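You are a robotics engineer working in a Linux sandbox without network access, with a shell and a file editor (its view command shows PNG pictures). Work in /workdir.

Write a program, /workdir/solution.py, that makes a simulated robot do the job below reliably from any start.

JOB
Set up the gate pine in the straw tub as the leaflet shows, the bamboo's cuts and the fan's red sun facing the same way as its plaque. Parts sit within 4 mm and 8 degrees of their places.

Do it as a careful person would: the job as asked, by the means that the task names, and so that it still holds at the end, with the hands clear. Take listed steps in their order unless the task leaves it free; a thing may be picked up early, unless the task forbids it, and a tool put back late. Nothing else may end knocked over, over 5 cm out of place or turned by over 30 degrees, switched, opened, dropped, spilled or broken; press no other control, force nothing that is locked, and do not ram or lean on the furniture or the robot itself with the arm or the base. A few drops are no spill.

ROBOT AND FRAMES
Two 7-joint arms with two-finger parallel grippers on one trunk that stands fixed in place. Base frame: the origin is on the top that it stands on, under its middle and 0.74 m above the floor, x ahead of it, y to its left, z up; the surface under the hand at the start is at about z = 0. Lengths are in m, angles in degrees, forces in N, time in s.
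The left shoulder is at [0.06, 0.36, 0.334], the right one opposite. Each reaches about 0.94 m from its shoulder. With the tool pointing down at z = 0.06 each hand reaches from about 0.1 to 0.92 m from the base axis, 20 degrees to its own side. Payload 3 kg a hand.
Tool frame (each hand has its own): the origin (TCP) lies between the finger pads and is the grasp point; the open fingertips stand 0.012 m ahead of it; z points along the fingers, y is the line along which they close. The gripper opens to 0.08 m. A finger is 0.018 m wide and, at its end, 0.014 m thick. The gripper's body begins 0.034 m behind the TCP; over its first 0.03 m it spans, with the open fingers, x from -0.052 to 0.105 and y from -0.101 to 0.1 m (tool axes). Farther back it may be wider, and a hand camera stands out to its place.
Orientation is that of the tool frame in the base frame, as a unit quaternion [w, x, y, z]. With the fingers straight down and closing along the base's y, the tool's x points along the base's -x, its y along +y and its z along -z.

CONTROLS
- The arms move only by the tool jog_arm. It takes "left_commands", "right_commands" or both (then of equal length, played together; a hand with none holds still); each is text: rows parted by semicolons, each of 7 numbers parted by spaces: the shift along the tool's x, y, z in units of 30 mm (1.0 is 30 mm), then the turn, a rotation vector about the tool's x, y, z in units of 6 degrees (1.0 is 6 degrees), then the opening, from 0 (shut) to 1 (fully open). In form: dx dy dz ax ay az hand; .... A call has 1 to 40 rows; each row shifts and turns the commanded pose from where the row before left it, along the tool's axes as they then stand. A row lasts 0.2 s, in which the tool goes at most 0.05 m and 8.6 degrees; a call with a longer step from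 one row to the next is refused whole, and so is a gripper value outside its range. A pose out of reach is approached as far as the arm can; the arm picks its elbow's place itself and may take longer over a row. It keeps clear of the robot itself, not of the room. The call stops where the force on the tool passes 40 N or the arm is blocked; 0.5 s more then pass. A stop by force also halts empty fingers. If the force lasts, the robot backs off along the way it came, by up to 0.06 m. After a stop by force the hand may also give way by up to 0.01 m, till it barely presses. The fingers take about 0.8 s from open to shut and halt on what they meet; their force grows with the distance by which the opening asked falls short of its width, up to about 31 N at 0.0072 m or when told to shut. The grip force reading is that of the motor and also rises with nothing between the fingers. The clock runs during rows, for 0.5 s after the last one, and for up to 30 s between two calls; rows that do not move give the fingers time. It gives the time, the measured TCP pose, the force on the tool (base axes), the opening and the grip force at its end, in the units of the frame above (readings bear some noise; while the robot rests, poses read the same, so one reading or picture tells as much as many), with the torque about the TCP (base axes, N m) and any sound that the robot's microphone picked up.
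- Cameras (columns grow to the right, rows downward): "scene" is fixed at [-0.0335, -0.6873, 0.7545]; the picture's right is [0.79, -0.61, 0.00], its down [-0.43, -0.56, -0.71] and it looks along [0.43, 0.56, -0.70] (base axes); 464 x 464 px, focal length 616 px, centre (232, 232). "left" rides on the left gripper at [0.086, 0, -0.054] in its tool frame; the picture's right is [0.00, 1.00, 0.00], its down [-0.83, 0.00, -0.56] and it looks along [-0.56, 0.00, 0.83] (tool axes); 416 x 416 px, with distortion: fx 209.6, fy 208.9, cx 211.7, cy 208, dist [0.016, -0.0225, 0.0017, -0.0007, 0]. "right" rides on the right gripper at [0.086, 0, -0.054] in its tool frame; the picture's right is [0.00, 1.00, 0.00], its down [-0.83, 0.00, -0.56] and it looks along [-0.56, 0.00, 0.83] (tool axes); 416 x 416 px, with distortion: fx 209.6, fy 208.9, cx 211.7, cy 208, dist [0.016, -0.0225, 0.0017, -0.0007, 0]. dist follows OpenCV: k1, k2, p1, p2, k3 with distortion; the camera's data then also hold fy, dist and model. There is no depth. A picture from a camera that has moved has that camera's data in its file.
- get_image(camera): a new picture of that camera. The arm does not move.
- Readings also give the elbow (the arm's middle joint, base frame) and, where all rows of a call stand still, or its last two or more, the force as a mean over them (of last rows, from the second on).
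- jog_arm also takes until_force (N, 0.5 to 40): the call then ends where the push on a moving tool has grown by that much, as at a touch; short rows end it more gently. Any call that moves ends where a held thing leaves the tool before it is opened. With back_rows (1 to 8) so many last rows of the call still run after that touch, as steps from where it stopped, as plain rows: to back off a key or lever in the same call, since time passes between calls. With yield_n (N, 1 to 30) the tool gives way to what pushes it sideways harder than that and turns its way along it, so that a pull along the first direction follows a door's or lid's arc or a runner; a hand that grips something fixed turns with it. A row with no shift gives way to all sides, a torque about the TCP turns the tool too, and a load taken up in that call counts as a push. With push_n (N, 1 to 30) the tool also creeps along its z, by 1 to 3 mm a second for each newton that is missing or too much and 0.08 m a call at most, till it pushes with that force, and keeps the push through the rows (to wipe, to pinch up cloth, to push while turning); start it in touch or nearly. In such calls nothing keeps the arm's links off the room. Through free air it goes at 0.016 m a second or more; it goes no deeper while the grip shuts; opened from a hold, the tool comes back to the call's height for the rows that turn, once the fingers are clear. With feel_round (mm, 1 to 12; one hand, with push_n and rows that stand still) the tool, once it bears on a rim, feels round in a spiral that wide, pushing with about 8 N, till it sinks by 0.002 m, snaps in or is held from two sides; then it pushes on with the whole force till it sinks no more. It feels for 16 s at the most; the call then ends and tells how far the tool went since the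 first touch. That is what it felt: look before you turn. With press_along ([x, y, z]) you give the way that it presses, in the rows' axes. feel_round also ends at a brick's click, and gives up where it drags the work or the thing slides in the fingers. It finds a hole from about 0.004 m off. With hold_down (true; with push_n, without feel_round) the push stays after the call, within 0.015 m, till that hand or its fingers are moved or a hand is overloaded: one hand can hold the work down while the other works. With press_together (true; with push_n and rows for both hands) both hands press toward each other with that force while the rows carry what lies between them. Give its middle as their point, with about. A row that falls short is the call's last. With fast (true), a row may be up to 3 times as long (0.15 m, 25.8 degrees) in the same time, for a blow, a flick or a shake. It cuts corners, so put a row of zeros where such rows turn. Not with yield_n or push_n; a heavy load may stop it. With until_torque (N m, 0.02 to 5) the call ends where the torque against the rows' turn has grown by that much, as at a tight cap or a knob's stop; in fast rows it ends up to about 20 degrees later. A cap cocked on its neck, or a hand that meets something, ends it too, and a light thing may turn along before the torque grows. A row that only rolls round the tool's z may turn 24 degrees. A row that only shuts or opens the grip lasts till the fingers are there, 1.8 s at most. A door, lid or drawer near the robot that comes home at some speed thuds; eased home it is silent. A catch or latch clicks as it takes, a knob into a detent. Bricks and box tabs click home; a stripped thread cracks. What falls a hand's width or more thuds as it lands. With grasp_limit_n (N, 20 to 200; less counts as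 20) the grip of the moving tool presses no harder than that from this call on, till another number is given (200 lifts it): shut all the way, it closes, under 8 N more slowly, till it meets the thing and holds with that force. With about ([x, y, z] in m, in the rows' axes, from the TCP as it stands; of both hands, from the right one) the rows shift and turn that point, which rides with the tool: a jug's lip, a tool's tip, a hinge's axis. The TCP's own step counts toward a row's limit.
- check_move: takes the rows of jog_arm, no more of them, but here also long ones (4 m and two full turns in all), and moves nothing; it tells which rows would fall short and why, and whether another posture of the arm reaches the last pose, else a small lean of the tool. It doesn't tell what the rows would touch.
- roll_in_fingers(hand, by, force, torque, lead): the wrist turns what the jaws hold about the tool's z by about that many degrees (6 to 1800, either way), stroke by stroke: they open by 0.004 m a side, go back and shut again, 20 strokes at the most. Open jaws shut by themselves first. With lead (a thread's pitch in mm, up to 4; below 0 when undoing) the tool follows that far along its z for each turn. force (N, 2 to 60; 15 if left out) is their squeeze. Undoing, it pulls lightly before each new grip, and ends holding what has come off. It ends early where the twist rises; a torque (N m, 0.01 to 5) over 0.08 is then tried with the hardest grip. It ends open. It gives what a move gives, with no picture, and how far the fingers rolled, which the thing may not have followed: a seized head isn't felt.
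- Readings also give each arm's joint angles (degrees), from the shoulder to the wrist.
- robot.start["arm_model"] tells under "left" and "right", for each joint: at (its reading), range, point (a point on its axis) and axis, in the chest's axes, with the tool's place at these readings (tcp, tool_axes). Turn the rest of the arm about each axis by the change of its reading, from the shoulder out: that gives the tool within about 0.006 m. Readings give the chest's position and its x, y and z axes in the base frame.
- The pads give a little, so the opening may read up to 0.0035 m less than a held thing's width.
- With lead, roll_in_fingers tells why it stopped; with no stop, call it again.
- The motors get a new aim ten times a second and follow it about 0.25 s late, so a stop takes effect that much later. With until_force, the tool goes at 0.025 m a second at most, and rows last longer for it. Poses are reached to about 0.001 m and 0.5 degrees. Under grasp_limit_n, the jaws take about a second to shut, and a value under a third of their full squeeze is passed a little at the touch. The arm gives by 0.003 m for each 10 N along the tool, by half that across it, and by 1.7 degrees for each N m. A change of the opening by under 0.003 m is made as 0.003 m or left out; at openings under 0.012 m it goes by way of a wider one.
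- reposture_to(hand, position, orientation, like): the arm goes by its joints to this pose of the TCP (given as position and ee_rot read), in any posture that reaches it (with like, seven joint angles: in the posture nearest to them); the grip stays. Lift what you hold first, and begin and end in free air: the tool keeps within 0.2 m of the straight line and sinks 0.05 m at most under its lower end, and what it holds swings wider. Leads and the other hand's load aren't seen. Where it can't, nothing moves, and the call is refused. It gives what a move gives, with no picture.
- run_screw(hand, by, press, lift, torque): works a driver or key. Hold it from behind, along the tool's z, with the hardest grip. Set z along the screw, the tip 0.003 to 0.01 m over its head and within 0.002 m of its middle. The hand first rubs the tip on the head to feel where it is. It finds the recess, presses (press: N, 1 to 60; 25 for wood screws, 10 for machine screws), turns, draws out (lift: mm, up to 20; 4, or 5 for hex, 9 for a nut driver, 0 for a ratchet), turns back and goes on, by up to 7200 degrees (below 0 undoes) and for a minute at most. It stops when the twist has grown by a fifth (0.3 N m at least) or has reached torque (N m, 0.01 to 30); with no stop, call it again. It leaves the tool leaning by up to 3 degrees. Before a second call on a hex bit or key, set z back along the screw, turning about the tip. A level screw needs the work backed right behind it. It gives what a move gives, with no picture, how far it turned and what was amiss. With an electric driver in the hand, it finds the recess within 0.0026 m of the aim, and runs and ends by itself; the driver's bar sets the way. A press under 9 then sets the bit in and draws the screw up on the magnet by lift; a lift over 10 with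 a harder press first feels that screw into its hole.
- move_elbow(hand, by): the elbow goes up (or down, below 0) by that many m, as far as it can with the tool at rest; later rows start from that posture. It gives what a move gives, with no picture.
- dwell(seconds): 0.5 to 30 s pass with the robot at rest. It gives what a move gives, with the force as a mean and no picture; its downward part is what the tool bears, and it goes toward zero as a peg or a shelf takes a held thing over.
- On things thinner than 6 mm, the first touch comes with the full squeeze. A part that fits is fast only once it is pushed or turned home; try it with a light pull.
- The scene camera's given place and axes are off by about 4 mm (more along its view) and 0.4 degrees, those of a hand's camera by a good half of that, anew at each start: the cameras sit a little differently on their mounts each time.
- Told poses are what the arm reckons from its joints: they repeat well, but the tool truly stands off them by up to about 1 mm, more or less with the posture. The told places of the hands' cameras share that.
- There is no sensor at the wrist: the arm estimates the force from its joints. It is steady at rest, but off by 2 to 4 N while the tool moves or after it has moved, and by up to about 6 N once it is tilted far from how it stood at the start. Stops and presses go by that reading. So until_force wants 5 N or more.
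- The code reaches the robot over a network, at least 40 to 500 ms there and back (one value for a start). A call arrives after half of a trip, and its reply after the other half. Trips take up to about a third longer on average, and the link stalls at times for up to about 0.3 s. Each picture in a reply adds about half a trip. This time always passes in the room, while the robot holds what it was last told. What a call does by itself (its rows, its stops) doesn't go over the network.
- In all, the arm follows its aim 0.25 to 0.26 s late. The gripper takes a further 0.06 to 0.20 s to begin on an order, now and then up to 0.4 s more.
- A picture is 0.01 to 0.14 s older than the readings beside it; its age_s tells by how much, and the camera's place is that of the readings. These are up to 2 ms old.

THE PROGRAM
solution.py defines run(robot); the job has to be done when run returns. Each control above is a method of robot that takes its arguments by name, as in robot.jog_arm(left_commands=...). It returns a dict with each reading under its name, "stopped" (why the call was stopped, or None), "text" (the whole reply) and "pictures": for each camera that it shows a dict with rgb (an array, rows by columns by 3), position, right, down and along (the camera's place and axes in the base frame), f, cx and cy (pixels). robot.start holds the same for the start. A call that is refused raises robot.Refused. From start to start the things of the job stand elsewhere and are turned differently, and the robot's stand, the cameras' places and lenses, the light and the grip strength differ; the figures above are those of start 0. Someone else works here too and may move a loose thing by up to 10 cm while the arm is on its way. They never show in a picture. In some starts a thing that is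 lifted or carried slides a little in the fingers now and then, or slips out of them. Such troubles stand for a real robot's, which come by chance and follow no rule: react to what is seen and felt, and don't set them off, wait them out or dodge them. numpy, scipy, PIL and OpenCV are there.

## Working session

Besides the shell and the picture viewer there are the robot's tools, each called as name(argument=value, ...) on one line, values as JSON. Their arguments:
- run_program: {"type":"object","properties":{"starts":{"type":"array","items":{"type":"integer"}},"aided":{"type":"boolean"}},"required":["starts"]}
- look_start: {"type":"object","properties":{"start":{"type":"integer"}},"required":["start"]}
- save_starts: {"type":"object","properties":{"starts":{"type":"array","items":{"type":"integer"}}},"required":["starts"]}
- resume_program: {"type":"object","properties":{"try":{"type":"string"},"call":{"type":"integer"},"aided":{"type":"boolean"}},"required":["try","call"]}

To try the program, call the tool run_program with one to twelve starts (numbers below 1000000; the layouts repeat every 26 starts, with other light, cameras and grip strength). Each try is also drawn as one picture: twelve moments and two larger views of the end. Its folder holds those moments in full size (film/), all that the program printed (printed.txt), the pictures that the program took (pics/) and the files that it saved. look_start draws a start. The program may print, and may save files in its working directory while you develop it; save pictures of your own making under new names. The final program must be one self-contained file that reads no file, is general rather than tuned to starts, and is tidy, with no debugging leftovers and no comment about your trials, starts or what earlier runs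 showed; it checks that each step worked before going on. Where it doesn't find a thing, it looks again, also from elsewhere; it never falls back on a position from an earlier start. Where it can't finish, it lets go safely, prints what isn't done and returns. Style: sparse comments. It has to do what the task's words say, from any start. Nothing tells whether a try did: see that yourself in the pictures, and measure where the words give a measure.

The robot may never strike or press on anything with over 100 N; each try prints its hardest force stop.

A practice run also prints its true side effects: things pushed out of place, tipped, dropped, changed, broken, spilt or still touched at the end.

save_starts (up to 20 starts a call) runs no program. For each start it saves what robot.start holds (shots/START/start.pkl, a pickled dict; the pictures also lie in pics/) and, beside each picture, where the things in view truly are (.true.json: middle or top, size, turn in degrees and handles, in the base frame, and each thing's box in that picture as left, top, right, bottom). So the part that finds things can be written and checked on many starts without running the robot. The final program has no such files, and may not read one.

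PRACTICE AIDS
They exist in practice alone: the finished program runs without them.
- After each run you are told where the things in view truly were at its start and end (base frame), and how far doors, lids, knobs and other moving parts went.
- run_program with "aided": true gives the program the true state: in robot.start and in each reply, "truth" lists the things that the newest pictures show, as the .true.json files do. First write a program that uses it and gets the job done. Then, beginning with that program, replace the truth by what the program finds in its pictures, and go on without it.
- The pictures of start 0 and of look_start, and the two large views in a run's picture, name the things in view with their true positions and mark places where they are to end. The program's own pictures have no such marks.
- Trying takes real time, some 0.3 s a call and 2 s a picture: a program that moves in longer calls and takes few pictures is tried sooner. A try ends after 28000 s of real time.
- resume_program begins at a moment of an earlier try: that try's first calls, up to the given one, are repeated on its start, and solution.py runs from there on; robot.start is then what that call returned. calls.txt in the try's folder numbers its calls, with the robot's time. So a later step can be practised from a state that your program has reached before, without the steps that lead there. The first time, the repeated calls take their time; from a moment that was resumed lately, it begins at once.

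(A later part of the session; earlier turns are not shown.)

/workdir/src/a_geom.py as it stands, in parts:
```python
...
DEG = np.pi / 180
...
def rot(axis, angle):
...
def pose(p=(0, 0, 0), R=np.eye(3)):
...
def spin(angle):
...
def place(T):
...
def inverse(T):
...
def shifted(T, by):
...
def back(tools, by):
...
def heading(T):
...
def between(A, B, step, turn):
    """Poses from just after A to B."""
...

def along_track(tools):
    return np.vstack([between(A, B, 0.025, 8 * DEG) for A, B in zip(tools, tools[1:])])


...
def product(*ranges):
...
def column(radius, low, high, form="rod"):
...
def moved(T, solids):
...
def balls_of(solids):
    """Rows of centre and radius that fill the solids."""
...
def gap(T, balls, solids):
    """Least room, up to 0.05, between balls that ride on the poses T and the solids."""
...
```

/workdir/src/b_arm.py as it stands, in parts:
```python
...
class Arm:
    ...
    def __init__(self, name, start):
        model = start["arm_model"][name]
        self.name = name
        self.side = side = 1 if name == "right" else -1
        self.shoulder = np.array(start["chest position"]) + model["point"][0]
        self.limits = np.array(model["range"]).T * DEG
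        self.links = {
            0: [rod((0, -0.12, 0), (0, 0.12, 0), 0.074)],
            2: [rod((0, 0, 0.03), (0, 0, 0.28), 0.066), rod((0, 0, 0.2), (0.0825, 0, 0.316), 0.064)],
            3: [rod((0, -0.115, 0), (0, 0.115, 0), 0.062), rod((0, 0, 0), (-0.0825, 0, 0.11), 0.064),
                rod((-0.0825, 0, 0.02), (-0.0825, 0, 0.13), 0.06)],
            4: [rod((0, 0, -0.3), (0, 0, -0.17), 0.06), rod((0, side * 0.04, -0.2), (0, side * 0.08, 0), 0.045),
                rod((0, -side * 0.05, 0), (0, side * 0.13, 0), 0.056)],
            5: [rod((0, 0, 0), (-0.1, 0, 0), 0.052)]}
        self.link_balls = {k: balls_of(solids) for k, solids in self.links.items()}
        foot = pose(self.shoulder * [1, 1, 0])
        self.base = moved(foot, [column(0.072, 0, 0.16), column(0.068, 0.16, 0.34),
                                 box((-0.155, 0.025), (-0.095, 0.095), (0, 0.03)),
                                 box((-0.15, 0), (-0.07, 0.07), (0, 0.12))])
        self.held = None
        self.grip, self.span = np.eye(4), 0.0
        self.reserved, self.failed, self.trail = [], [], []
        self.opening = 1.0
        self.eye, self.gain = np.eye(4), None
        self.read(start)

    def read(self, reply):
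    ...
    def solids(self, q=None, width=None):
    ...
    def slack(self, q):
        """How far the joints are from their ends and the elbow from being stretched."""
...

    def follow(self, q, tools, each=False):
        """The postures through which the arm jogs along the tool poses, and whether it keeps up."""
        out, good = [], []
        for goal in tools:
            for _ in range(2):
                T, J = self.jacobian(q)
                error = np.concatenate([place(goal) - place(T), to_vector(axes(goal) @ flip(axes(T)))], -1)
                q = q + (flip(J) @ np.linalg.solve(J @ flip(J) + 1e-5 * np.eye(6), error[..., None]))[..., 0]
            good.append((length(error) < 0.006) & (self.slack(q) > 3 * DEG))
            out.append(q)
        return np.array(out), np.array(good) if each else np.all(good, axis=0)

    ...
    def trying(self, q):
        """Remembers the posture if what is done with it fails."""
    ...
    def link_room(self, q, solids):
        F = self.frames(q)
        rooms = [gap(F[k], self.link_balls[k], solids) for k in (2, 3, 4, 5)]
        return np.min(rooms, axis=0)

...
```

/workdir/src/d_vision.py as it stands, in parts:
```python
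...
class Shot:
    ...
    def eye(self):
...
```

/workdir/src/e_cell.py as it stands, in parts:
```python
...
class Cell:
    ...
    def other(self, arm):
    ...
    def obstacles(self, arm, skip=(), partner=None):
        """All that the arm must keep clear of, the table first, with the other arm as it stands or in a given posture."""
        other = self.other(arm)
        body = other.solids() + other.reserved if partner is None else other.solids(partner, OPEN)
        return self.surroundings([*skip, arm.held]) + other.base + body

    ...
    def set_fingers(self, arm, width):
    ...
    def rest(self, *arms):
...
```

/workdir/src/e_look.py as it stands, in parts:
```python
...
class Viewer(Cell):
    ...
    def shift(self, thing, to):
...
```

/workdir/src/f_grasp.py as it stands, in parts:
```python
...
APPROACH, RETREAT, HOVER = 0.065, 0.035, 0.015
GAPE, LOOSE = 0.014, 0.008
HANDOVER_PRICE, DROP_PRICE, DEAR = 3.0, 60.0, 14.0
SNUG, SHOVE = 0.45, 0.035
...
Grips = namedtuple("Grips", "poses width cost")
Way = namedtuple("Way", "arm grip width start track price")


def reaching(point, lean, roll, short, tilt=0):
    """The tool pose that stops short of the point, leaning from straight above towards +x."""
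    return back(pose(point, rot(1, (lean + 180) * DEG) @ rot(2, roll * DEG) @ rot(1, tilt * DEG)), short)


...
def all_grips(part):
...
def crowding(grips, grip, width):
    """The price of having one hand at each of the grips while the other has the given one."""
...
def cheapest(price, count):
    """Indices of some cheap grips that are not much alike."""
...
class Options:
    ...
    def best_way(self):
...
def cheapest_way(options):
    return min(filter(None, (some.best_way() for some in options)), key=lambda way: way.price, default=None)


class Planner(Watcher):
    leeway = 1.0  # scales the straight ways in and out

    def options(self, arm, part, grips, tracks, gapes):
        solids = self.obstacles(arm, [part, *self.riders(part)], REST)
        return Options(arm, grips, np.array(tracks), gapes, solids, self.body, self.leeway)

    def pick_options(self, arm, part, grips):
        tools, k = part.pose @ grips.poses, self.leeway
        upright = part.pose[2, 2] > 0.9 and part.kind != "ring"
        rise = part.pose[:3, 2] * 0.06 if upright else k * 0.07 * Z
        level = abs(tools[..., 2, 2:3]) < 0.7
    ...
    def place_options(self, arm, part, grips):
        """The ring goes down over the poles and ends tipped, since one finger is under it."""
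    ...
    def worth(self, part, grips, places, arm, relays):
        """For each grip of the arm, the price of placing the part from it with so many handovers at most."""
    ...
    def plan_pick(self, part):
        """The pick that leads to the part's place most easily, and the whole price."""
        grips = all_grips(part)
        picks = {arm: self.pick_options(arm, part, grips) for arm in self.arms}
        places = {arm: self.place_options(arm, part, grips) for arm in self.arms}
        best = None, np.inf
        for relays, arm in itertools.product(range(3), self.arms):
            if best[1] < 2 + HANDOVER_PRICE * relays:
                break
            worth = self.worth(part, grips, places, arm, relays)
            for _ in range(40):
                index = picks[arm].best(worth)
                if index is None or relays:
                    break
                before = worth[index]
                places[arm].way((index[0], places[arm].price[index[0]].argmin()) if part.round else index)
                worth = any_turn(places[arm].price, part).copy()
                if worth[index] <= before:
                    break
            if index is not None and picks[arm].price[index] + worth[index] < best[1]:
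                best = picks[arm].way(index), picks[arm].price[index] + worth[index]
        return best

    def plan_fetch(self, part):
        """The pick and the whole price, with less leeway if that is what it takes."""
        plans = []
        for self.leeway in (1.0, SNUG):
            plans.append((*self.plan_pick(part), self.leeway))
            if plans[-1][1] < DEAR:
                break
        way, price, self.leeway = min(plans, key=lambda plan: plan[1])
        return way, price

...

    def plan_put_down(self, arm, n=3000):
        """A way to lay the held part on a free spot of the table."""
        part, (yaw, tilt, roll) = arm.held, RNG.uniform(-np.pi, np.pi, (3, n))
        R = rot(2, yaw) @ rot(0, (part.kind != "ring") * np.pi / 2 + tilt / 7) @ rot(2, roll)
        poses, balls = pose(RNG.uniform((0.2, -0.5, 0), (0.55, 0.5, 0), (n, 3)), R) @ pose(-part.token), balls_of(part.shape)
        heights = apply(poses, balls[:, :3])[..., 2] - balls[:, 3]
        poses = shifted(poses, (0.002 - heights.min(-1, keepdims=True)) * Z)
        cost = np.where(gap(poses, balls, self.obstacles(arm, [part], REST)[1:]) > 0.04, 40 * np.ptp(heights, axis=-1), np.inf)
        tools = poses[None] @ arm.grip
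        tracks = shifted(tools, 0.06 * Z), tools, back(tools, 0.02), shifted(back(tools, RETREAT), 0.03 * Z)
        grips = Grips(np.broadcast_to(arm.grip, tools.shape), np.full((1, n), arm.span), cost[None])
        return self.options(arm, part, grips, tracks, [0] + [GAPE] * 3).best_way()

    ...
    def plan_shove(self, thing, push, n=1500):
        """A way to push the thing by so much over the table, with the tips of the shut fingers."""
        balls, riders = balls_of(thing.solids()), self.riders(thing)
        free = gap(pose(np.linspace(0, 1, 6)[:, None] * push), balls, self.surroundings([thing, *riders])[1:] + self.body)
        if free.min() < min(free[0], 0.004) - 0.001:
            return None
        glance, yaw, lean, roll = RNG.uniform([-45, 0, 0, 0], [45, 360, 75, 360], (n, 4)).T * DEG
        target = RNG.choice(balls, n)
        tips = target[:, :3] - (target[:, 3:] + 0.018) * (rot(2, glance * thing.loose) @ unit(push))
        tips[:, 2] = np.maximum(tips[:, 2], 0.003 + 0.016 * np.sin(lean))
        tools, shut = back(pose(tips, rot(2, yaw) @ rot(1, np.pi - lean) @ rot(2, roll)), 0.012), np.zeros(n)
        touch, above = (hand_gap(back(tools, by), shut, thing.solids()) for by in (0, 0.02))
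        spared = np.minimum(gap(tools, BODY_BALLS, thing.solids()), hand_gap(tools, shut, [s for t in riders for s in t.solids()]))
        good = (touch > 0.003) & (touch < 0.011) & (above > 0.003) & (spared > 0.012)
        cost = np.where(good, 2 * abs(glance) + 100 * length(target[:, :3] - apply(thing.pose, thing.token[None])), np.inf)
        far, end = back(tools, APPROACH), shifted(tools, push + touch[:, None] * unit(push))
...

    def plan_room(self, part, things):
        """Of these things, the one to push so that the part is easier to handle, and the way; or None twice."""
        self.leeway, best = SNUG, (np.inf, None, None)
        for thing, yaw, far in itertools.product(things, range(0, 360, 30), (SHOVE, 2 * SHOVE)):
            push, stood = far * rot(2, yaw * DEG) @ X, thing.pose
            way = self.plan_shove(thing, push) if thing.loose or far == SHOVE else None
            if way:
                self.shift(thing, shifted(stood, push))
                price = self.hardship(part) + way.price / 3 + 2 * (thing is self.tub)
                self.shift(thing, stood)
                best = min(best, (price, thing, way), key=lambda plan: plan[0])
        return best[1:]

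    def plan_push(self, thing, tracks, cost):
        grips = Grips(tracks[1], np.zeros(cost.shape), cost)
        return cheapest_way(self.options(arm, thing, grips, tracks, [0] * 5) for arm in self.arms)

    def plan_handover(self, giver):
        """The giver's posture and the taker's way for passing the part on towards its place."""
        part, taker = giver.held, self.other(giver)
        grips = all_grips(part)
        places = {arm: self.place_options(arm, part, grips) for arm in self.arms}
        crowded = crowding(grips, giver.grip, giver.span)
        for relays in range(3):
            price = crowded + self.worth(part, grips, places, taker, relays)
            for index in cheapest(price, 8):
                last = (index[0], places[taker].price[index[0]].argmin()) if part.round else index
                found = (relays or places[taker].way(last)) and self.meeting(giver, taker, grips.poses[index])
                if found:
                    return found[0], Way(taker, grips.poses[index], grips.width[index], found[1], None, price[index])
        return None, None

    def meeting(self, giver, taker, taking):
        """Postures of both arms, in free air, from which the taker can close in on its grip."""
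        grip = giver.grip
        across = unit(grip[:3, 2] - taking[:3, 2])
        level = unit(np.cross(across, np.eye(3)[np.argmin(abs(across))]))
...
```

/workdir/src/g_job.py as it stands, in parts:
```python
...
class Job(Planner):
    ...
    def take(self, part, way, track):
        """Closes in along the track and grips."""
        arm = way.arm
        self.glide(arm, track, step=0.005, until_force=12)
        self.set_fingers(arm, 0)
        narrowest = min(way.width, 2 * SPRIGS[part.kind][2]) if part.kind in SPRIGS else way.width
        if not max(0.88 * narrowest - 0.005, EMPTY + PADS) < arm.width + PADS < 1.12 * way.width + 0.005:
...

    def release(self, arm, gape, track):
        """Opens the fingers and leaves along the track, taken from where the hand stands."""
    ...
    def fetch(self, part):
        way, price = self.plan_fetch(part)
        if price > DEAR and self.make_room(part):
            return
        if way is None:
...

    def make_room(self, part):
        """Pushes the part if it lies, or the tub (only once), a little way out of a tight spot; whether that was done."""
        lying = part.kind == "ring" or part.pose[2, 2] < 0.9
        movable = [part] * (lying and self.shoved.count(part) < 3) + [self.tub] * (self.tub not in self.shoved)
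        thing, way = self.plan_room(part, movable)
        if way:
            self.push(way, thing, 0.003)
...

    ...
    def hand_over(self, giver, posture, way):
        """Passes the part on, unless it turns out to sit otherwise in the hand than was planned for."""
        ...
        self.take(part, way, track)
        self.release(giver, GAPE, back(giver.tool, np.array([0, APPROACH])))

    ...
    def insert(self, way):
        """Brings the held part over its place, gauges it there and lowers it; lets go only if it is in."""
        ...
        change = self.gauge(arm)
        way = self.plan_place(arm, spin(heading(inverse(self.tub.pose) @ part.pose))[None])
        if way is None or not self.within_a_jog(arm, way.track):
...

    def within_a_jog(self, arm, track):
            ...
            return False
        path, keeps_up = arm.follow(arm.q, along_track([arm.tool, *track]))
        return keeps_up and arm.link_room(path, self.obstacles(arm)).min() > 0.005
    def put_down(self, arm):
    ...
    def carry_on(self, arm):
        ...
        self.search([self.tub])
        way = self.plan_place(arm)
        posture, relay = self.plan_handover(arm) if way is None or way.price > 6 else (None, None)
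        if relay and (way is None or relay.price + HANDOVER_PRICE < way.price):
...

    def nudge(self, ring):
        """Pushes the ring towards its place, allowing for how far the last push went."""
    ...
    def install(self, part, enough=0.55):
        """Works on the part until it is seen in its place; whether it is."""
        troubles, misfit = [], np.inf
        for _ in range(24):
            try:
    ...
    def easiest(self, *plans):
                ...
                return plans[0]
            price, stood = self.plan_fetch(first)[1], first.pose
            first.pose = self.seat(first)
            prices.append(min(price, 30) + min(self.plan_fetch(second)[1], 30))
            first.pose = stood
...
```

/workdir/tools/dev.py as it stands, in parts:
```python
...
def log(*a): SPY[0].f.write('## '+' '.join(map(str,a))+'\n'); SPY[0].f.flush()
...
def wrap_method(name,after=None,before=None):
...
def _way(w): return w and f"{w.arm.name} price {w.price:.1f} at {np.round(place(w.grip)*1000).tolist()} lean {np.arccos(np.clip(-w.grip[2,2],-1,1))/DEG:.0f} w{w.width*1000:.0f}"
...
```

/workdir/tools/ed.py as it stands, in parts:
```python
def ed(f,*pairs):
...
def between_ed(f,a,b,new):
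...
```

```bash
cd /workdir; cat tools/g.sh tools/mk.sh tools/off.py tools/study2.py; cat tools/dev.py | head -150
```

```text
#!/bin/bash
# g.sh RUNPREFIX: the notable lines of each try
for d in /workdir/runs/$1*; do echo "--- $(basename $d) $(grep '^## END' $d/spy.txt | cut -c8-)"; grep "^##" $d/spy.txt | cut -c4- | uniq -c | sed 's/^ *1 //' | awk '/^=====/{h=$0;next} /!!!/&&!/^poles|^find (pot|twine|ring|.* pole)/||/PRINT|LOST|MOVED|put_down|FEEL|NOJOG|SHOVE|SNUG/||/^gauge/&&$2>8||/^misfit/&&$(NF-4)>0.55&&0{if(h){print h;h=""};print}' | cut -c1-${2:-150}; done
#!/bin/bash
# mk.sh        -> solution.py with dev logging;  mk.sh final -> clean;  mk.sh FILE -> dev plus FILE
cd /workdir; cat src/a_geom.py src/b_arm.py src/c_things.py src/d_vision.py src/e_cell.py src/e_look.py src/f_grasp.py src/g_job.py > solution.py
[ "$1" = final ] || cat tools/truth.py tools/dev.py $1 >> solution.py
python3 -c "import ast;ast.parse(open('/workdir/solution.py').read())"
# exec it: offline replay helpers for runs logged by dev.py
exec(open('/workdir/tools/lib.py').read())
for _f in('e_cell','e_look','f_grasp','g_job'): exec(compile(open(f'/workdir/src/{_f}.py').read(),_f,'exec'))
class Off:
    def __init__(s,run):
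        s.dir=glob.glob(f'/workdir/runs/*{run}')[-1]; s.d=load(s.dir+'/data.pkl'); s.start=s.d['start']; s.log=s.d['log']; s.job=Job(s)
        for a in s.job.arms: a.gain=grey_gain(next(e for e in s.log if e['arm']==a.name)['pic']['rgb'])
    def state(s,k,things=True,eye=True):
        e=s.log[k]; j=s.job
        for a in j.arms:
            a.q,a.tool,a.width=e['q'][a.name],e['tool'][a.name],e['width'][a.name]
            if eye: a.eye=e['eye'][a.name]
            if things: a.held=None
        if things:
            for t,x in zip(j.things,e['things']):
                t.pose,t.lost=x[1],x[2]; t.hole=x[4] if len(x)>4 else None
                for a in j.arms:
                    if a.name in x[3]: a.held,a.grip,a.span=t,inverse(t.pose)@a.tool,a.width+PADS
            if not j.tub.lost: j.unseen=[]
        return j
    def shot(s,k):
        e=s.log[k]; j=s.state(k,False,False); a=j.left if e['arm']=='left' else j.right
        sh=Shot(e['pic'],a,j.body+j.left.solids()+j.right.solids(),j.things); sh.k=k; sh.e=e; sh.news=[]; return sh
def true_of(kind,truth): return [true_pose(x)[1] for x in truth if NAMES.get(x['name'])==kind]
# study2.py MODE trials layouts...   MODE: none | tub | parts
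exec(open('/workdir/tools/off.py').read()); exec(open('/workdir/tools/fake.py').read())
LAY=pickle.load(open('/workdir/layouts.pkl','rb'))
def world(n,rng,noise=.0015):
    f=Fake(n,LAY[n]); j=Job(f); j.unseen=[]
    for t in LAY[n]:
        k,T=true_pose(t); x=next(x for x in j.things if x.kind==k and x.pose is None); x.pose=shifted(T,rng.normal(0,noise,3)*[1,1,0]*(not(x.loose and T[2,2]>.9 and k!='ring'))); x.lost=False
    pot,tw=j.the('pot'),j.the('twine')
    d=place(pot.pose)-[.66,.53,0] if not pot.lost else place(tw.pose)-[.66,-.51,0]
    c=j.the('corner'); c.pose=pose([.8+d[0],.685+d[1],0]); c.lost=False
    for a in j.arms: a.q=REST.copy(); a.tool=a.frames(a.q)[7]
    return j
def someone(j,t,rng):
    for _ in range(200):
        a=rng.uniform(0,7); d=rng.uniform(.04,.1)*np.array([np.cos(a),np.sin(a),0]); m=place(t.pose)*[1,1,0]
        T=pose(m+d,rot(2,rng.normal(0,.6 if t.loose else .05)))@pose(-m)@t.pose
        if gap(T[None],balls_of(t.shape),j.surroundings([t])[1:]+j.left.base+j.right.base)[0]>.004 and T[0,3]>.05: t.pose=T; return True
ORDER=['tall pole','short pole','medium pole','ring','left pine','right pine','fan','cabbage','berry']
def diagnose(c,part):
    G=all_grips(part); P={a:c.pick_options(a,part,G) for a in c.arms}; Q={a:c.place_options(a,part,G) for a in c.arms}
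    return '[P%s Q%s]'%tuple('/'.join('%.0f'%(o[a].way(o[a].best()).price) if o[a].best() else 'xX'[int(np.isfinite(o[a].cost).any())] for a in c.arms) for o in(P,Q))
def study(n,seed,mode):
    rng=np.random.default_rng(seed*26+n); j=world(n,rng); t0=time.time(); out=[]
    if mode=='tub': someone(j,j.tub,rng)
    if mode=='parts':
        for t in j.things:
            if t.loose and t.pose[2,3]<.03 and (t.kind=='ring' or abs(t.pose[2,2])<.3): someone(j,t,rng)
    for part,part.hole in j.steps():
        r=j.plan_fetch(part); s="%s:%.0f"%(part.kind[:3],r[1])+"s"*(j.leeway<1)
        if r[1]>DEAR: h,w=j.plan_room(part,[part]*(part.kind=="ring" or part.pose[2,2]<.9)+[j.tub]); s+=diagnose(j,part)+"(%s %s)"%(h and h.kind,w and round(w.price,1))
        out.append(s); part.pose=j.seat(part)
    print(n,seed,place(j.tub.pose)[:2].round(2),round(heading(j.tub.pose)/DEG),' '.join(out),'%.0fs'%(time.time()-t0),flush=True)
if __name__=='__main__' and len(sys.argv)>2:
    for seed in eval(sys.argv[2]):
        for n in map(int,sys.argv[3:]):
            if n in LAY: study(n,seed,sys.argv[1])


# ================================================================ dev only
import pickle, time
LOG=[]; _print=print
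class Spy:
    def __init__(s,r): s.r=r; s.start=r.start; s.Refused=r.Refused; s.f=open('spy.txt','w'); s.n=0; s.now=None; s.truth=merge_truth([],r.start.get('truth')); s.t=0
    def __getattr__(s,name):
        def call(**k):
            short={a:(v if not isinstance(v,str) or len(v)<60 else '%d rows'%(v.count(';')+1)) for a,v in k.items() if a not in('position','orientation')}
            if 'like' in short: short['like']=np.round(short['like']).astype(int).tolist()
            try: r=getattr(s.r,name)(**k)
            except s.Refused as e: s.f.write(f'- {name} {short} REFUSED {e}\n'); raise
            s.n+=1; h=k.get('hand') or ('left' if 'left_commands' in k else 'right')
            if name=='get_image':
                s.pic=r['pictures'][k['camera']]; s.now=r.get('truth'); more='shot %d'%len(LOG)
                for t in s.now or []:
                    o=[x for x in s.truth if x['name']==t['name']]
                    if o and t['name'] in NAMES and NAMES[t['name']]!=STATE['part'] and min(length(np.array(x['centre'])-t['centre']) for x in o)>.004 and (t['name']!='pine sprig' or len(o)>1):
                        s.f.write(f"## MOVED {t['name']} {o[0]['centre']} {o[0]['yaw']} -> {t['centre']} {t['yaw']} {t['tilt']}\n")
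                s.truth=merge_truth(s.truth,s.now)
            else:
                s.t=r['time_s']; more=f"t={r['time_s']} p={r[h+'_position']} q={np.round(r[h+'_joint angles']).astype(int).tolist()} w={r[h+'_gripper_width']} F={r[h+'_force']} {r.get('sound') or ''} {(r['stopped'] or '')[:110]}"
                more+=' '.join(str(v)[:120] for a,v in r.items() if 'out of reach' in a or 'sound' in a or 'heard' in a)
            s.f.write(f'{s.n} {name} {short} {more}\n'+('## FEEL '+str(r['stopped'])[28:90]+'\n' if 'feel_round' in k else '')); s.f.flush(); return r
        return call
SPY=[]; STATE={'part':None,'tag':[]}
def log(*a): SPY[0].f.write('## '+' '.join(map(str,a))+'\n'); SPY[0].f.flush()
def print(*a): _print(*[str(x)[:100] for x in a]); log('PRINT',*a)
def err(t,truth=None):
    e=err_vs(t,truth or SPY[0].now or []) if t.pose is not None else None
    return '?' if e is None else f"e{e[0].round(1).tolist()} t{e[1]:.1f} y{e[2]:.1f}"+(' !!!' if length(e[0])>5 or abs(e[1])>4 or abs(e[2])>4 and t.pose[2,2]>.9 else '')
def wrap_method(name,after=None,before=None):
    f=getattr(Job,name)
    def g(self,*a,**k):
        if before: before(self,*a,**k)
        STATE['tag'].append(name); t=time.process_time()
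        try: r=f(self,*a,**k)
        finally: STATE['tag'].pop()
        STATE['cpu']=time.process_time()-t
        if after: after(self,r,*a,**k)
        return r
    setattr(Job,name,g)
def _pre_snap(c,arm): STATE['things']=[(t.kind,t.pose,t.lost,[a.name for a in c.arms if a.held is t],t.hole) for t in c.things]
def _snap(c,shot,arm):
    shot.k=len(LOG); pic=dict(SPY[0].pic); pic['rgb']=cv2.imencode('.png',pic['rgb'])[1]
    LOG.append(dict(tag='/'.join(STATE['tag']),part=STATE['part'],arm=arm.name,pic=pic,truth=list(SPY[0].truth),now=SPY[0].now,tool={a.name:a.tool for a in c.arms},q={a.name:a.q for a in c.arms},width={a.name:a.width for a in c.arms},eye={a.name:a.eye for a in c.arms},things=STATE['things']))
    for t in shot.news: log('NEWS',t.kind,err(t))
wrap_method('snap',_snap,_pre_snap)
_adjust=adjust
def adjust(*a,**k):
    STATE['doubt']=r=_adjust(*a,**k); return r
def _fit(c,r,part,shots):
    d=np.sqrt(np.diag(STATE['doubt'][0]))
    log('fit',part.kind,[s.k for s in shots],'ok' if r else 'NO','q',[round(float(quality(part,[s])),2) for s in shots],'sd',(d[:3]*1000).round(2).tolist(),round(d[5]/DEG,1),err(part),'tub',err(c.tub) if len(STATE['doubt'])>1 else '')
wrap_method('fit',_fit)
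wrap_method('find',lambda c,r,t,shots: log('find',t.kind,'LOST' if t.lost else 'q%.2f'%quality(t,shots),place(t.pose).round(3) if t.kind=='corner' and not t.lost else err(t,SPY[0].truth)))
wrap_method('sort_poles',lambda c,r,shots: log('poles',[err(c.the(k),SPY[0].truth) for k in POLES]))
wrap_method('calibrate',lambda c,r: log('calibrated',err(c.tub),[(place(a.eye)*1000).round(1).tolist() for a in c.arms]))
def _way(w): return w and f"{w.arm.name} price {w.price:.1f} at {np.round(place(w.grip)*1000).tolist()} lean {np.arccos(np.clip(-w.grip[2,2],-1,1))/DEG:.0f} w{w.width*1000:.0f}"
wrap_method('plan_pick',lambda c,r,p: log('plan_pick',p.kind,p.hole,_way(r[0]),'total %.1f'%r[1],'cpu %.0f'%STATE['cpu']))
wrap_method('plan_place',lambda c,r,a,*t: log('plan_place',_way(r),'again' if t else ''))
wrap_method('plan_handover',lambda c,r,a: log('plan_handover',_way(r[1]),'cpu %.0f'%STATE['cpu']))
wrap_method('plan_nudge',lambda c,r,p,sh: log('plan_nudge','short %.1f'%(sh*1000),r and (r.arm.name,round(r.price,1)),((place(p.pose)-place(c.seat(p)))*1000).round(1)))
wrap_method('plan_room',lambda c,r,p,t: log('SHOVE',r[0] and (r[0].kind,r[1].arm.name,round(r[1].price,1),place(r[1].track[1]).round(3),(place(r[1].track[3])-place(r[1].track[1])).round(3))))
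wrap_method('plan_fetch',lambda c,r,p: c.leeway<1 and log('SNUG',p.kind,round(r[1],1)))
wrap_method('gauge',lambda c,r,a: log('gauge %.1f'%(r*1000)))
wrap_method('slippage',lambda c,r,a: log('slippage %.1f'%(r*1000),err(a.held)))
wrap_method('misfit',lambda c,r,p: r<5 and log('misfit',p.kind,'%.2f'%r,(place(inverse(c.seat(p))@p.pose)*1000).round(1),round(heading(inverse(c.seat(p))@p.pose)/DEG,1)))
def _install(c,p,*a): STATE['part']=p.kind; log('=====',p.kind,p.hole,'t=%.0f'%SPY[0].t)
wrap_method('install',None,_install)
wrap_method('within_a_jog',lambda c,r,a,t: r or log('NOJOG'))
for _n in('locate','confirm','insert','hand_over','nudge','put_down','fetch','overview','survey','carry_on'): wrap_method(_n,None,(lambda n:lambda c,*a:n in('insert','hand_over','nudge','put_down','overview') and log(n))(_n))
_run=run
def run(robot):
    SPY[:]=[Spy(robot)]; t=time.time()
    try: _run(SPY[0])
    finally:
        log('END real %.0f cpu %.0f pics %d'%(time.time()-t,time.process_time(),len(LOG))); pickle.dump(dict(log=LOG,start=robot.start),open('data.pkl','wb'))
```

```bash
cd /workdir; grep "^##" runs/025_start122/spy.txt | cut -c1-170 | tail -90
```

```text
## PRINT no clear way for the right arm
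## plan_place right price 17.9 at [-0.0, 2.0, 121.0] lean 30 w38 
## plan_handover left price 7.6 at [6.0, 5.0, 73.0] lean 90 w10 cpu 5
## hand_over
## fit pine [128, 129, 127] ok q [0.78, 0.64, 0.37] sd [0.47, 0.4, 0.58] 0.0 e[0.1, -0.2, 2.5] t-0.2 y0.0 tub 
## gauge 2.6
## slippage 0.0 e[0.2, -0.4, 2.6] t-0.2 y0.0
## plan_place None 
## plan_handover right price 4.6 at [-1.0, -1.0, 121.0] lean 30 w38 cpu 5
## hand_over
## fit pine [134, 135, 133] ok q [0.56, 0.62, 0.69] sd [0.49, 0.4, 0.47] 0.0 e[0.5, -1.1, 0.9] t-0.5 y0.0 tub 
## gauge 1.5
## slippage 0.0 e[0.4, -1.1, 1.0] t-0.5 y0.0
## plan_place right price 17.1 at [-1.0, 0.0, 121.0] lean 30 w38 
## plan_handover left price 7.6 at [5.0, 6.0, 73.0] lean 90 w10 cpu 5
## hand_over
## fit pine [140, 141, 139] ok q [0.74, 0.7, 0.46] sd [0.47, 0.44, 0.57] 0.0 e[0.3, -1.7, 2.1] t0.6 y0.0 tub 
## gauge 1.4
## slippage 0.0 e[0.2, -1.7, 2.1] t0.6 y0.0
## PRINT the right arm did not get through: out of reach
## plan_place None 
## plan_handover right price 4.6 at [-1.0, -1.0, 121.0] lean 30 w38 cpu 6
## hand_over
## NEWS pine e[-3.9, 5.2, 3.8] t4.5 y0.0 !!!
## fit pine [146, 147, 145] ok q [0.49, 0.63, 0.7] sd [0.48, 0.58, 0.47] 0.0 e[1.0, -0.4, 1.1] t0.3 y0.0 tub 
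## gauge 3.0
## slippage 0.0 e[0.9, -0.4, 1.2] t0.3 y0.0
## plan_place right price 17.4 at [-1.0, 1.0, 121.0] lean 30 w38 
## plan_handover left price 7.6 at [4.0, 6.0, 73.0] lean 90 w10 cpu 6
## hand_over
## fit pine [152, 153, 151] ok q [0.58, 0.74, 0.43] sd [0.45, 0.46, 0.65] 0.0 e[1.1, -1.4, -0.6] t0.2 y0.0 tub 
## gauge 1.7
## slippage 0.0 e[1.1, -0.5, -0.6] t0.2 y0.0
## NEWS pine e[-0.6, -0.5, 3.7] t4.7 y0.0 !!!
## plan_place None 
## plan_handover right price 4.6 at [-1.0, -1.0, 121.0] lean 30 w38 cpu 6
## hand_over
## fit pine [158, 159, 157] ok q [0.56, 0.37, 0.69] sd [0.43, 0.48, 0.76] 0.0 e[0.7, -0.3, -0.1] t0.5 y0.0 tub 
## gauge 2.0
## slippage 0.0 e[0.7, -0.4, -0.1] t0.5 y0.0
## plan_place right price 17.0 at [-1.0, -0.0, 120.0] lean 30 w38 
## plan_handover left price 7.6 at [4.0, 6.0, 73.0] lean 90 w10 cpu 6
## hand_over
## NEWS pine e[1.4, 3.8, 3.7] t4.6 y0.0 !!!
## fit pine [164, 165, 163] ok q [0.66, 0.67, 0.45] sd [0.44, 0.51, 0.43] 0.0 e[0.6, 0.1, -0.7] t-0.1 y0.0 tub 
## gauge 2.6
## slippage 0.0 e[0.4, 0.0, -0.8] t-0.1 y0.0
## NEWS pine e[-0.4, -0.5, 3.6] t4.7 y0.0 !!!
## plan_place None 
## plan_handover right price 4.6 at [-0.0, -1.0, 121.0] lean 30 w38 cpu 5
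## hand_over
## fit pine [170, 171, 169] ok q [0.51, 0.43, 0.69] sd [0.39, 0.48, 0.5] 0.0 e[0.3, -0.5, 0.5] t-0.5 y0.0 tub 
## gauge 1.7
## slippage 0.0 e[0.3, -0.4, 0.6] t-0.5 y0.0
## plan_place right price 16.9 at [-1.0, 0.0, 120.0] lean 30 w38 
## plan_handover left price 7.6 at [3.0, 7.0, 73.0] lean 90 w10 cpu 5
## hand_over
## fit pine [176, 177, 175] ok q [0.72, 0.75, 0.44] sd [0.43, 0.49, 0.65] 0.0 e[0.8, -1.7, 0.9] t-0.1 y0.0 tub 
## gauge 0.9
## slippage 0.0 e[0.7, -0.8, 0.9] t-0.0 y0.0
## PRINT the right arm did not get through: out of reach
## plan_place None 
## plan_handover right price 4.6 at [-0.0, -1.0, 121.0] lean 30 w38 cpu 5
## hand_over
## NEWS pine e[3.8, 4.9, 3.6] t4.8 y0.0 !!!
## fit pine [182, 183, 181] ok q [0.52, 0.7, 0.62] sd [0.39, 0.6, 0.44] 0.0 e[4.6, 1.2, -0.5] t-0.3 y0.0 tub 
## gauge 6.2
## NEWS pine e[-1.2, -0.8, 3.6] t4.8 y0.0 !!!
## plan_place left price 9.0 at [-6.0, -5.0, 76.0] lean 88 w10 
## plan_handover right price 4.6 at [-0.0, -1.0, 121.0] lean 30 w38 cpu 5
## hand_over
## fit pine [186, 187, 185] ok q [0.47, 0.45, 0.68] sd [0.41, 0.56, 0.56] 0.0 e[0.7, 1.7, -3.0] t0.1 y0.0 tub 
## gauge 2.7
## slippage 0.0 e[0.7, 1.8, -3.1] t0.1 y0.0
## plan_place right price 16.8 at [-2.0, 0.0, 122.0] lean 30 w38 
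## plan_handover left price 7.6 at [1.0, 7.0, 73.0] lean 90 w10 cpu 5
## hand_over
## fit pine [192, 193, 191] ok q [0.56, 0.66, 0.49] sd [0.43, 0.49, 0.8] 0.0 e[0.7, -0.1, 0.4] t-0.2 y0.0 tub 
## gauge 4.2
## NEWS pine e[-2.6, 5.4, 3.6] t4.8 y0.0 !!!
## slippage 0.0 e[0.7, -0.1, 0.4] t-0.2 y0.0
## plan_place None 
## plan_handover right price 4.6 at [-0.0, -1.0, 121.0] lean 30 w38 cpu 5
## hand_over
## fit pine [198, 199, 197] ok q [0.45, 0.48, 0.58] sd [0.43, 0.55, 0.45] 0.0 e[3.8, 1.2, -4.1] t0.1 y0.0 !!! tub 
## gauge 5.8
## slippage 0.0 e[3.7, 1.2, -4.1] t0.1 y0.0 !!!
## put_down
## PRINT Not done: left pine, right pine, fan, cabbage, berry
## END real 1557 cpu 312 pics 202
```

```bash
cd /workdir; ls runs/025_start122 runs/025_start122/film; grep "^##" runs/025_start122/spy.txt | cut -c1-150 | grep -v "^## fit\|^## find" | head -90; cat tools/gather.py
```

```text
runs/025_start122:
calls.txt
data.pkl
film
film.png
pics
printed.txt
solution.py
spy.txt

runs/025_start122/film:
00_0s.png
01_35s.png
02_107s.png
03_156s.png
04_258s.png
05_360s.png
06_556s.png
07_784s.png
08_965s.png
09_1128s.png
10_1396s.png
11_1588s.png
## overview
## NEWS pine e[-12.5, 16.4, 4.0] t4.0 y0.0 !!!
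## calibrated e[1.0, -0.3, -0.5] t0.0 y-0.0 [[1.6, -0.9, -4.5], [1.2, 1.5, -0.7]]
## poles ['e[-1.0, -1.3, 1.5] t0.3 y2.8', 'e[0.4, -1.6, 1.5] t0.7 y0.3', 'e[0.8, -1.2, 1.6] t1.1 y-0.1']
## ===== tall pole tall pole t=126
## plan_pick tall pole tall pole right price 1.2 at [0.0, 0.0, 204.0] lean 38 w28 total 1.9 cpu 2
## plan_place right price 0.3 at [-0.0, 1.0, 204.0] lean 38 w28 
## insert
## gauge 5.6
## plan_place right price 0.3 at [-1.0, 1.0, 203.0] lean 37 w28 again
## slippage 0.0 e[0.7, 0.7, 1.6] t0.3 y1.8
## misfit tall pole 0.22 [ 2.4 -0.8  1.2] -1.5
## plan_pick medium pole medium pole left price 1.5 at [0.0, 0.0, 150.0] lean 38 w28 total 2.4 cpu 2
## plan_pick short pole short pole right price 1.1 at [3.0, -2.0, 114.0] lean 90 w28 total 3.3 cpu 1
## plan_pick short pole short pole left price 0.5 at [-2.0, 3.0, 72.0] lean 64 w28 total 4.2 cpu 2
## plan_pick medium pole medium pole left price 1.0 at [-3.0, -2.0, 128.0] lean 77 w28 total 3.1 cpu 2
## ===== medium pole medium pole t=232
## plan_pick medium pole medium pole left price 1.5 at [0.0, 0.0, 150.0] lean 38 w28 total 2.4 cpu 1
## NEWS pine e[-0.2, -0.4, 3.9] t4.5 y0.0 !!!
## plan_place left price 0.8 at [-1.0, -0.0, 149.0] lean 38 w29 
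## insert
## gauge 28.8
## plan_place left price 1.9 at [-0.0, 0.0, 178.0] lean 38 w28 again
## NOJOG
## plan_place left price 1.9 at [-0.0, 0.0, 178.0] lean 38 w28 
## insert
## gauge 1.4
## plan_place left price 2.1 at [-0.0, 0.0, 177.0] lean 38 w28 again
## slippage 0.0 e[0.3, -0.4, 0.8] t0.4 y-1.7
## misfit medium pole 0.24 [-1.5  0.1  0.4] 1.9
## ===== short pole short pole t=370
## plan_pick short pole short pole right price 0.9 at [3.0, -2.0, 93.0] lean 77 w28 total 2.9 cpu 1
## plan_place right price 2.0 at [4.0, -2.0, 93.0] lean 77 w28 
## insert
## gauge 5.5
## plan_place right price 3.2 at [1.0, -0.0, 94.0] lean 79 w28 again
## slippage 0.0 e[0.5, 0.8, 1.4] t0.5 y0.1
## misfit short pole 0.18 [-2.2 -0.3  1. ] 0.5
## ===== ring ring t=466
## plan_pick ring ring right price 0.6 at [42.0, 15.0, 8.0] lean 0 w12 total 7.4 cpu 2
## plan_place None 
## plan_handover left price 3.7 at [-9.0, 48.0, 0.0] lean 90 w12 cpu 1
## hand_over
## gauge 1.4
## slippage 0.0 e[0.4, -0.7, 0.2] t0.0 y0.0
## plan_place left price 3.6 at [0.0, -49.0, -0.0] lean 90 w15 
## insert
## gauge 2.2
## plan_place left price 4.3 at [1.0, -48.0, -0.0] lean 91 w15 again
## slippage 0.0 e[0.2, -0.4, -0.3] t0.7 y0.0
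## misfit ring 0.75 [ 0.1 -3.   0.1] 0.1
## nudge
## plan_nudge short 2.3 ('right', np.float64(1.9)) [ 3.  -0.3  0.1]
## misfit ring 0.09 [0.2 0.3 0.1] -0.0
## plan_pick pine left pine left price 1.4 at [2.0, 2.0, 62.0] lean 75 w10 total 6.7 cpu 9
## plan_pick pine right pine right price 1.1 at [-1.0, 1.0, 120.0] lean 54 w38 total 2.3 cpu 5
## plan_pick pine right pine right price 1.1 at [1.0, 2.0, 119.0] lean 90 w38 total 2.6 cpu 5
## plan_pick pine left pine right price 0.7 at [-3.0, 1.0, 14.0] lean 75 w10 total 6.9 cpu 10
## ===== pine left pine t=638
## plan_pick pine left pine left price 1.0 at [2.0, 2.0, 62.0] lean 75 w10 total 6.3 cpu 9
## plan_place left price 5.0 at [-2.0, -2.0, 62.0] lean 75 w10 
## insert
## gauge 4.0
## plan_place left price 5.2 at [-2.0, -1.0, 58.0] lean 73 w10 again
## NOJOG
## plan_place left price 5.2 at [-2.0, -1.0, 58.0] lean 73 w10 
## insert
## gauge 3.2
## plan_place left price 5.2 at [-3.0, -1.0, 60.0] lean 75 w10 again
## NOJOG
## PRINT the left arm has no way down with the pine
## plan_place left price 10.5 at [-3.0, -1.0, 60.0] lean 75 w10 
## plan_handover right price 6.3 at [-2.0, -2.0, 25.0] lean 90 w10 cpu 7
## hand_over
## gauge 2.3
## slippage 0.0 e[1.4, -0.9, 0.3] t-0.3 y0.0
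## plan_place None 
## plan_handover left price 3.1 at [3.0, 1.0, 62.0] lean 75 w10 cpu 4
## hand_over
## gauge 3.6
## slippage 0.0 e[1.8, -2.1, 0.2] t-0.8 y0.0
## plan_place left price 2.8 at [-2.0, -3.0, 62.0] lean 75 w10 
## insert
## gauge 4.4
## plan_place left price 3.4 at [-1.0, 0.0, 60.0] lean 74 w10 again
## NOJOG
## plan_place left price 3.4 at [-1.0, 0.0, 60.0] lean 74 w10 
## insert
## gauge 1.3
## plan_place left price 3.5 at [-1.0, -1.0, 60.0] lean 75 w10 again
exec(open('/workdir/tools/off.py').read())
import re
out={}
for f in sorted(glob.glob('/workdir/runs/*/data.pkl')):
    n=int(re.search(r'start(\d+)',f).group(1))
    try: d=U(open(f,'rb')).load()
    except Exception as e: continue
    T=[]
    for e in d.get('log',[])[:16]:
        for t in e['truth']:
            if t['name'] not in NAMES: continue
            same=[o for o in T if o['name']==t['name']]
            if not same or t['name']=='pine sprig' and len(same)<2 and length(np.array(same[0]['centre'])-t['centre'])>.03: T.append(t)
    if len(T)>len(out.get(n%26,[])): out[n%26]=T
pickle.dump(out,open('/workdir/layouts.pkl','wb'))
for n in range(26):
    ks=[NAMES[t['name']] for t in out.get(n,[])]
    print(n,[k for k in set(KINDS) if KINDS.count(k)!=ks.count(k) and k!='corner'] if ks else 'NONE')
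```

```bash
cd /workdir; cp -r src /tmp/src_025; cat > /tmp/e1.py <<'EOF'
exec(open('/workdir/tools/ed.py').read())
# 1 shoulder link
ed('b_arm','''        rooms = [gap(F[k], self.link_balls[k], solids) for k in (2, 3, 4, 5)]
        return np.min(rooms, axis=0)''','''        rooms = [gap(F[k], balls, solids) + 0.02 * (k == 0) for k, balls in self.link_balls.items()]
        return np.min(rooms, axis=0)''',
'''    def follow(self, q, tools, each=False):''','''    def follow(self, q, tools, each=False, slack=3 * DEG):''',
'''(self.slack(q) > 3 * DEG))''','''(self.slack(q) > slack))''',
'''        self.held = None
        self.grip''','''        self.guard = self.base + moved(foot, [column(0.098, 0, 0.14)])  # the robot keeps the other hand out of this
        self.held = None
        self.grip''')
ed('a_geom','''def along_track(tools):
    return np.vstack([between(A, B, 0.025, 8 * DEG) for''','''def along_track(tools, step=0.025):
    return np.vstack([between(A, B, step, 8 * DEG) for''')
ed('e_cell','+ other.base + body','+ other.guard + body')
ed('f_grasp','''HANDOVER_PRICE, DROP_PRICE, DEAR = 3.0, 60.0, 14.0''','''HANDOVER_PRICE, SNUG_PRICE, DROP_PRICE, DEAR = 3.0, 2.0, 60.0, 14.0''',
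'''Way = namedtuple("Way", "arm grip width start track price")
''','''Way = namedtuple("Way", "arm grip width start track price")
Relay = namedtuple("Relay", "posture way price")


def price_of(plan):
    return plan.price if plan else np.inf
''',
'''    return min(filter(None, (some.best_way() for some in options)), key=lambda way: way.price, default=None)''',
'''    return min((some.best_way() for some in options), key=price_of)''',
'''    leeway = 1.0  # scales the straight ways in and out
''','''    leeway = 1.0  # scales the straight ways in and out
    passes = 0  # handovers of the part in work
''',
'''"""The pick that leads to the part's place most easily, and the whole price."""''','''"""The pick that leads to the part's place most easily, with the price of it all."""''',
'''        best = None, np.inf
''','''        best = None
''','''            if best[1] < 2 +''','''            if price_of(best) < 2 +''',
'''+ worth[index] < best[1]:
                best = picks[arm].way(index), picks[arm].price[index] + worth[index]''','''+ worth[index] < price_of(best):
                best = picks[arm].way(index)._replace(price=picks[arm].price[index] + worth[index])''')
between_ed('f_grasp','    def plan_fetch(self','    def plan_put_down(','''    def snugly(self, plan, subject, dear):
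        """Makes the plan, with less leeway if that is what it takes."""
        self.leeway = 1.0
        roomy = plan(subject)
        if price_of(roomy) > dear:
            self.leeway = SNUG
            snug = plan(subject)
            if price_of(snug) + SNUG_PRICE < price_of(roomy):
                return snug
        self.leeway = 1.0
        return roomy

    def plan_fetch(self, part):
        return self.snugly(self.plan_pick, part, DEAR)

    def hardship(self, part):
        """The prices of the easiest pick of the part and of the easiest way into its place, added."""
        grips, total = all_grips(part), 0
        for options in (self.pick_options, self.place_options):
            if np.isfinite(total):
                total += price_of(cheapest_way(options(arm, part, grips) for arm in self.arms))
        return total

    def plan_place(self, arm, angles=np.arange(0, 360, 5) * DEG):
        poses = spin(angles if arm.held.round else [0]) @ arm.grip[None, None]
        grips = Grips(poses, np.full(poses.shape[:2], arm.span), np.zeros(poses.shape[:2]))
        return self.place_options(arm, arm.held, grips).best_way()

    def plan_onward(self, arm):
        """The way of the held part into its place, or a handover if that is better."""
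        way = self.plan_place(arm)
        return min(way, self.plan_handover(arm), key=price_of) if price_of(way) > 6 and self.passes < 7 else way

''')
between_ed('f_grasp','    def plan_room(self','    def plan_push(','''    def plan_room(self, part, things):
        """Of these things, the one to push so that the part is easier to handle, and the way; or None twice."""
        self.leeway, best = SNUG, (np.inf, None, None)
        now = self.hardship(part)
        for thing, yaw, far in itertools.product(things, range(0, 360, 20), (SHOVE, 2 * SHOVE, 3.5 * SHOVE)):
            push, stood = far * rot(2, yaw * DEG) @ X, thing.pose
            way = self.plan_shove(thing, push) if thing.loose or far == SHOVE else None
            if way:
                self.shift(thing, shifted(stood, push))
                then = self.hardship(part)
                self.shift(thing, stood)
                price = then + way.price / 3 + 15 * far + 2 * (thing not in (part, self.tub))
                if then < now - 1 and price < best[0]:
                    best = price, thing, way
        return best[1:]

''')
ed('f_grasp','RNG.uniform([-45, 0, 0, 0], [45, 360, 75, 360]','RNG.uniform([-15, 0, 0, 0], [15, 360, 75, 360]')
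between_ed('f_grasp','    def plan_handover(self','    def meeting(','''    def plan_handover(self, giver):
        """The giver's posture and the taker's way for passing the part on towards its place."""
        part, taker = giver.held, self.other(giver)
        grips = all_grips(part)
        places = {arm: self.place_options(arm, part, grips) for arm in self.arms}
        crowded = crowding(grips, giver.grip, giver.span) + HANDOVER_PRICE + 1.5 * self.passes
        for relays in range(3):
            price = crowded + self.worth(part, grips, places, taker, relays)
            candidates = list(cheapest(price, 8))
            for index in candidates if not relays else ():
                last = (index[0], places[taker].price[index[0]].argmin()) if part.round else index
                price[index] = crowded[index] + price_of(places[taker].way(last))
            for index in sorted(candidates, key=price.__getitem__):
                found = np.isfinite(price[index]) and self.meeting(giver, taker, grips.poses[index])
                if found:
                    return Relay(found[0], Way(taker, grips.poses[index], grips.width[index], found[1], None, 0), price[index])
        return None

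''')
ed('g_job','''        way, price = self.plan_fetch(part)
        if price > DEAR and self.make_room(part):''','''        way = self.plan_fetch(part)
        if price_of(way) + self.passes > DEAR and self.make_room(part):''',
'''        arm = way.arm
        self.rest(self.other(arm))
        self.set_fingers(arm, way.width + GAPE)
        self.approach''','''        arm, self.passes = way.arm, min(self.passes, 2)
        self.rest(self.other(arm))
        self.set_fingers(arm, way.width + GAPE)
        self.approach''',
'''        """Pushes the part if it lies, or the tub (only once), a little way out of a tight spot; whether that was done."""
        lying = part.kind == "ring" or part.pose[2, 2] < 0.9
        movable = [part] * (lying and self.shoved.count(part) < 3) + [self.tub] * (self.tub not in self.shoved)
        thing, way = self.plan_room(part, movable)
''','''        """Pushes the part if it lies, or the tub or a stand (once each), out of a tight spot; whether that was done."""
        lying, balls = part.kind == "ring" or part.pose[2, 2] < 0.9, balls_of(part.solids() + self.tub.solids())
        near = [t for t in map(self.the, ("tub", "sprig stand", "pole stand")) if gap(np.eye(4), balls, t.solids()) < 0.045]
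        movable = [part] * (lying and self.shoved.count(part) < 4) + [t for t in near if t not in self.shoved]
        thing, way = self.plan_room(part, movable)
''',
'''        self.release(giver, GAPE, back(giver.tool, np.array([0, APPROACH])))''','''        self.passes += 1
        self.release(giver, GAPE, back(giver.tool, np.array([0, APPROACH])))''',
'''self.plan_place(arm, spin(heading(inverse(self.tub.pose) @ part.pose))[None])''','''self.plan_place(arm, heading(inverse(self.tub.pose) @ part.pose) + np.array([0, -4, 4]) * DEG)''',
'''arm.follow(arm.q, along_track([arm.tool, *track]))''','''arm.follow(arm.q, along_track([arm.tool, *track], 0.01), slack=0.5 * DEG)''',
'''        troubles, misfit = [], np.inf
''','''        troubles, misfit, self.passes = [], np.inf, 0
''','for _ in range(24):','for _ in range(36):',
'''price, stood = self.plan_fetch(first)[1], first.pose''','''price, stood = price_of(self.plan_fetch(first)), first.pose''',
'''min(self.plan_fetch(second)[1], 30)''','''min(price_of(self.plan_fetch(second)), 30)''')
between_ed('g_job','''        way = self.plan_place(arm)
        posture''','    def nudge(','''        plan = self.snugly(self.plan_onward, arm, 9)
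        if isinstance(plan, Relay):
            with arm.trying(plan.posture):
                self.hand_over(arm, plan.posture, plan.way)
        elif plan:
            with arm.trying(plan.start):
                self.insert(plan)
        else:
            self.put_down(arm)

''')
EOF
cat tools/ed.py; python3 /tmp/e1.py
python3 - <<'EOF'
p='/workdir/tools/dev.py'; s=open(p).read()
s=s.replace("""p.hole,_way(r[0]),'total %.1f'%r[1],""","""p.hole,_way(r),""")
s=s.replace("""log('plan_handover',_way(r[1]),""","""log('plan_handover',r and (_way(r.way),round(r.price,1)),""")
s=s.replace("""wrap_method('plan_fetch',lambda c,r,p: c.leeway<1 and log('SNUG',p.kind,round(r[1],1)))""","""wrap_method('snugly',lambda c,r,f,p,d: c.leeway<1 and log('SNUG',getattr(p,'kind',None) or p.name,round(r.price,1)))""")
open(p,'w').write(s)
p='/workdir/tools/study2.py'; s=open(p).read()
s=s.replace("r=j.plan_fetch(part);","r=j.plan_fetch(part); r=(r,price_of(r));")
open(p,'w').write(s)
EOF
tools/mk.sh; python3 tools/gather.py
```

```text
def ed(f,*pairs):
    p='/workdir/src/'+f+'.py'; s=open(p).read()
    for a,b in zip(pairs[::2],pairs[1::2]):
        assert s.count(a)==1,(f,s.count(a),a)
        s=s.replace(a,b)
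    open(p,'w').write(s)
def between_ed(f,a,b,new):
    p='/workdir/src/'+f+'.py'; s=open(p).read(); i=s.index(a); k=s.index(b,i+1)
    open(p,'w').write(s[:i]+new+s[k:])
0 []
1 []
2 []
3 []
4 []
5 []
6 ['twine']
7 []
8 ['twine']
9 []
10 ['pot']
11 []
12 []
13 []
14 []
15 []
16 []
17 []
18 []
19 ['twine']
20 ['twine']
21 []
22 []
23 ['twine']
24 []
25 ['twine']
```

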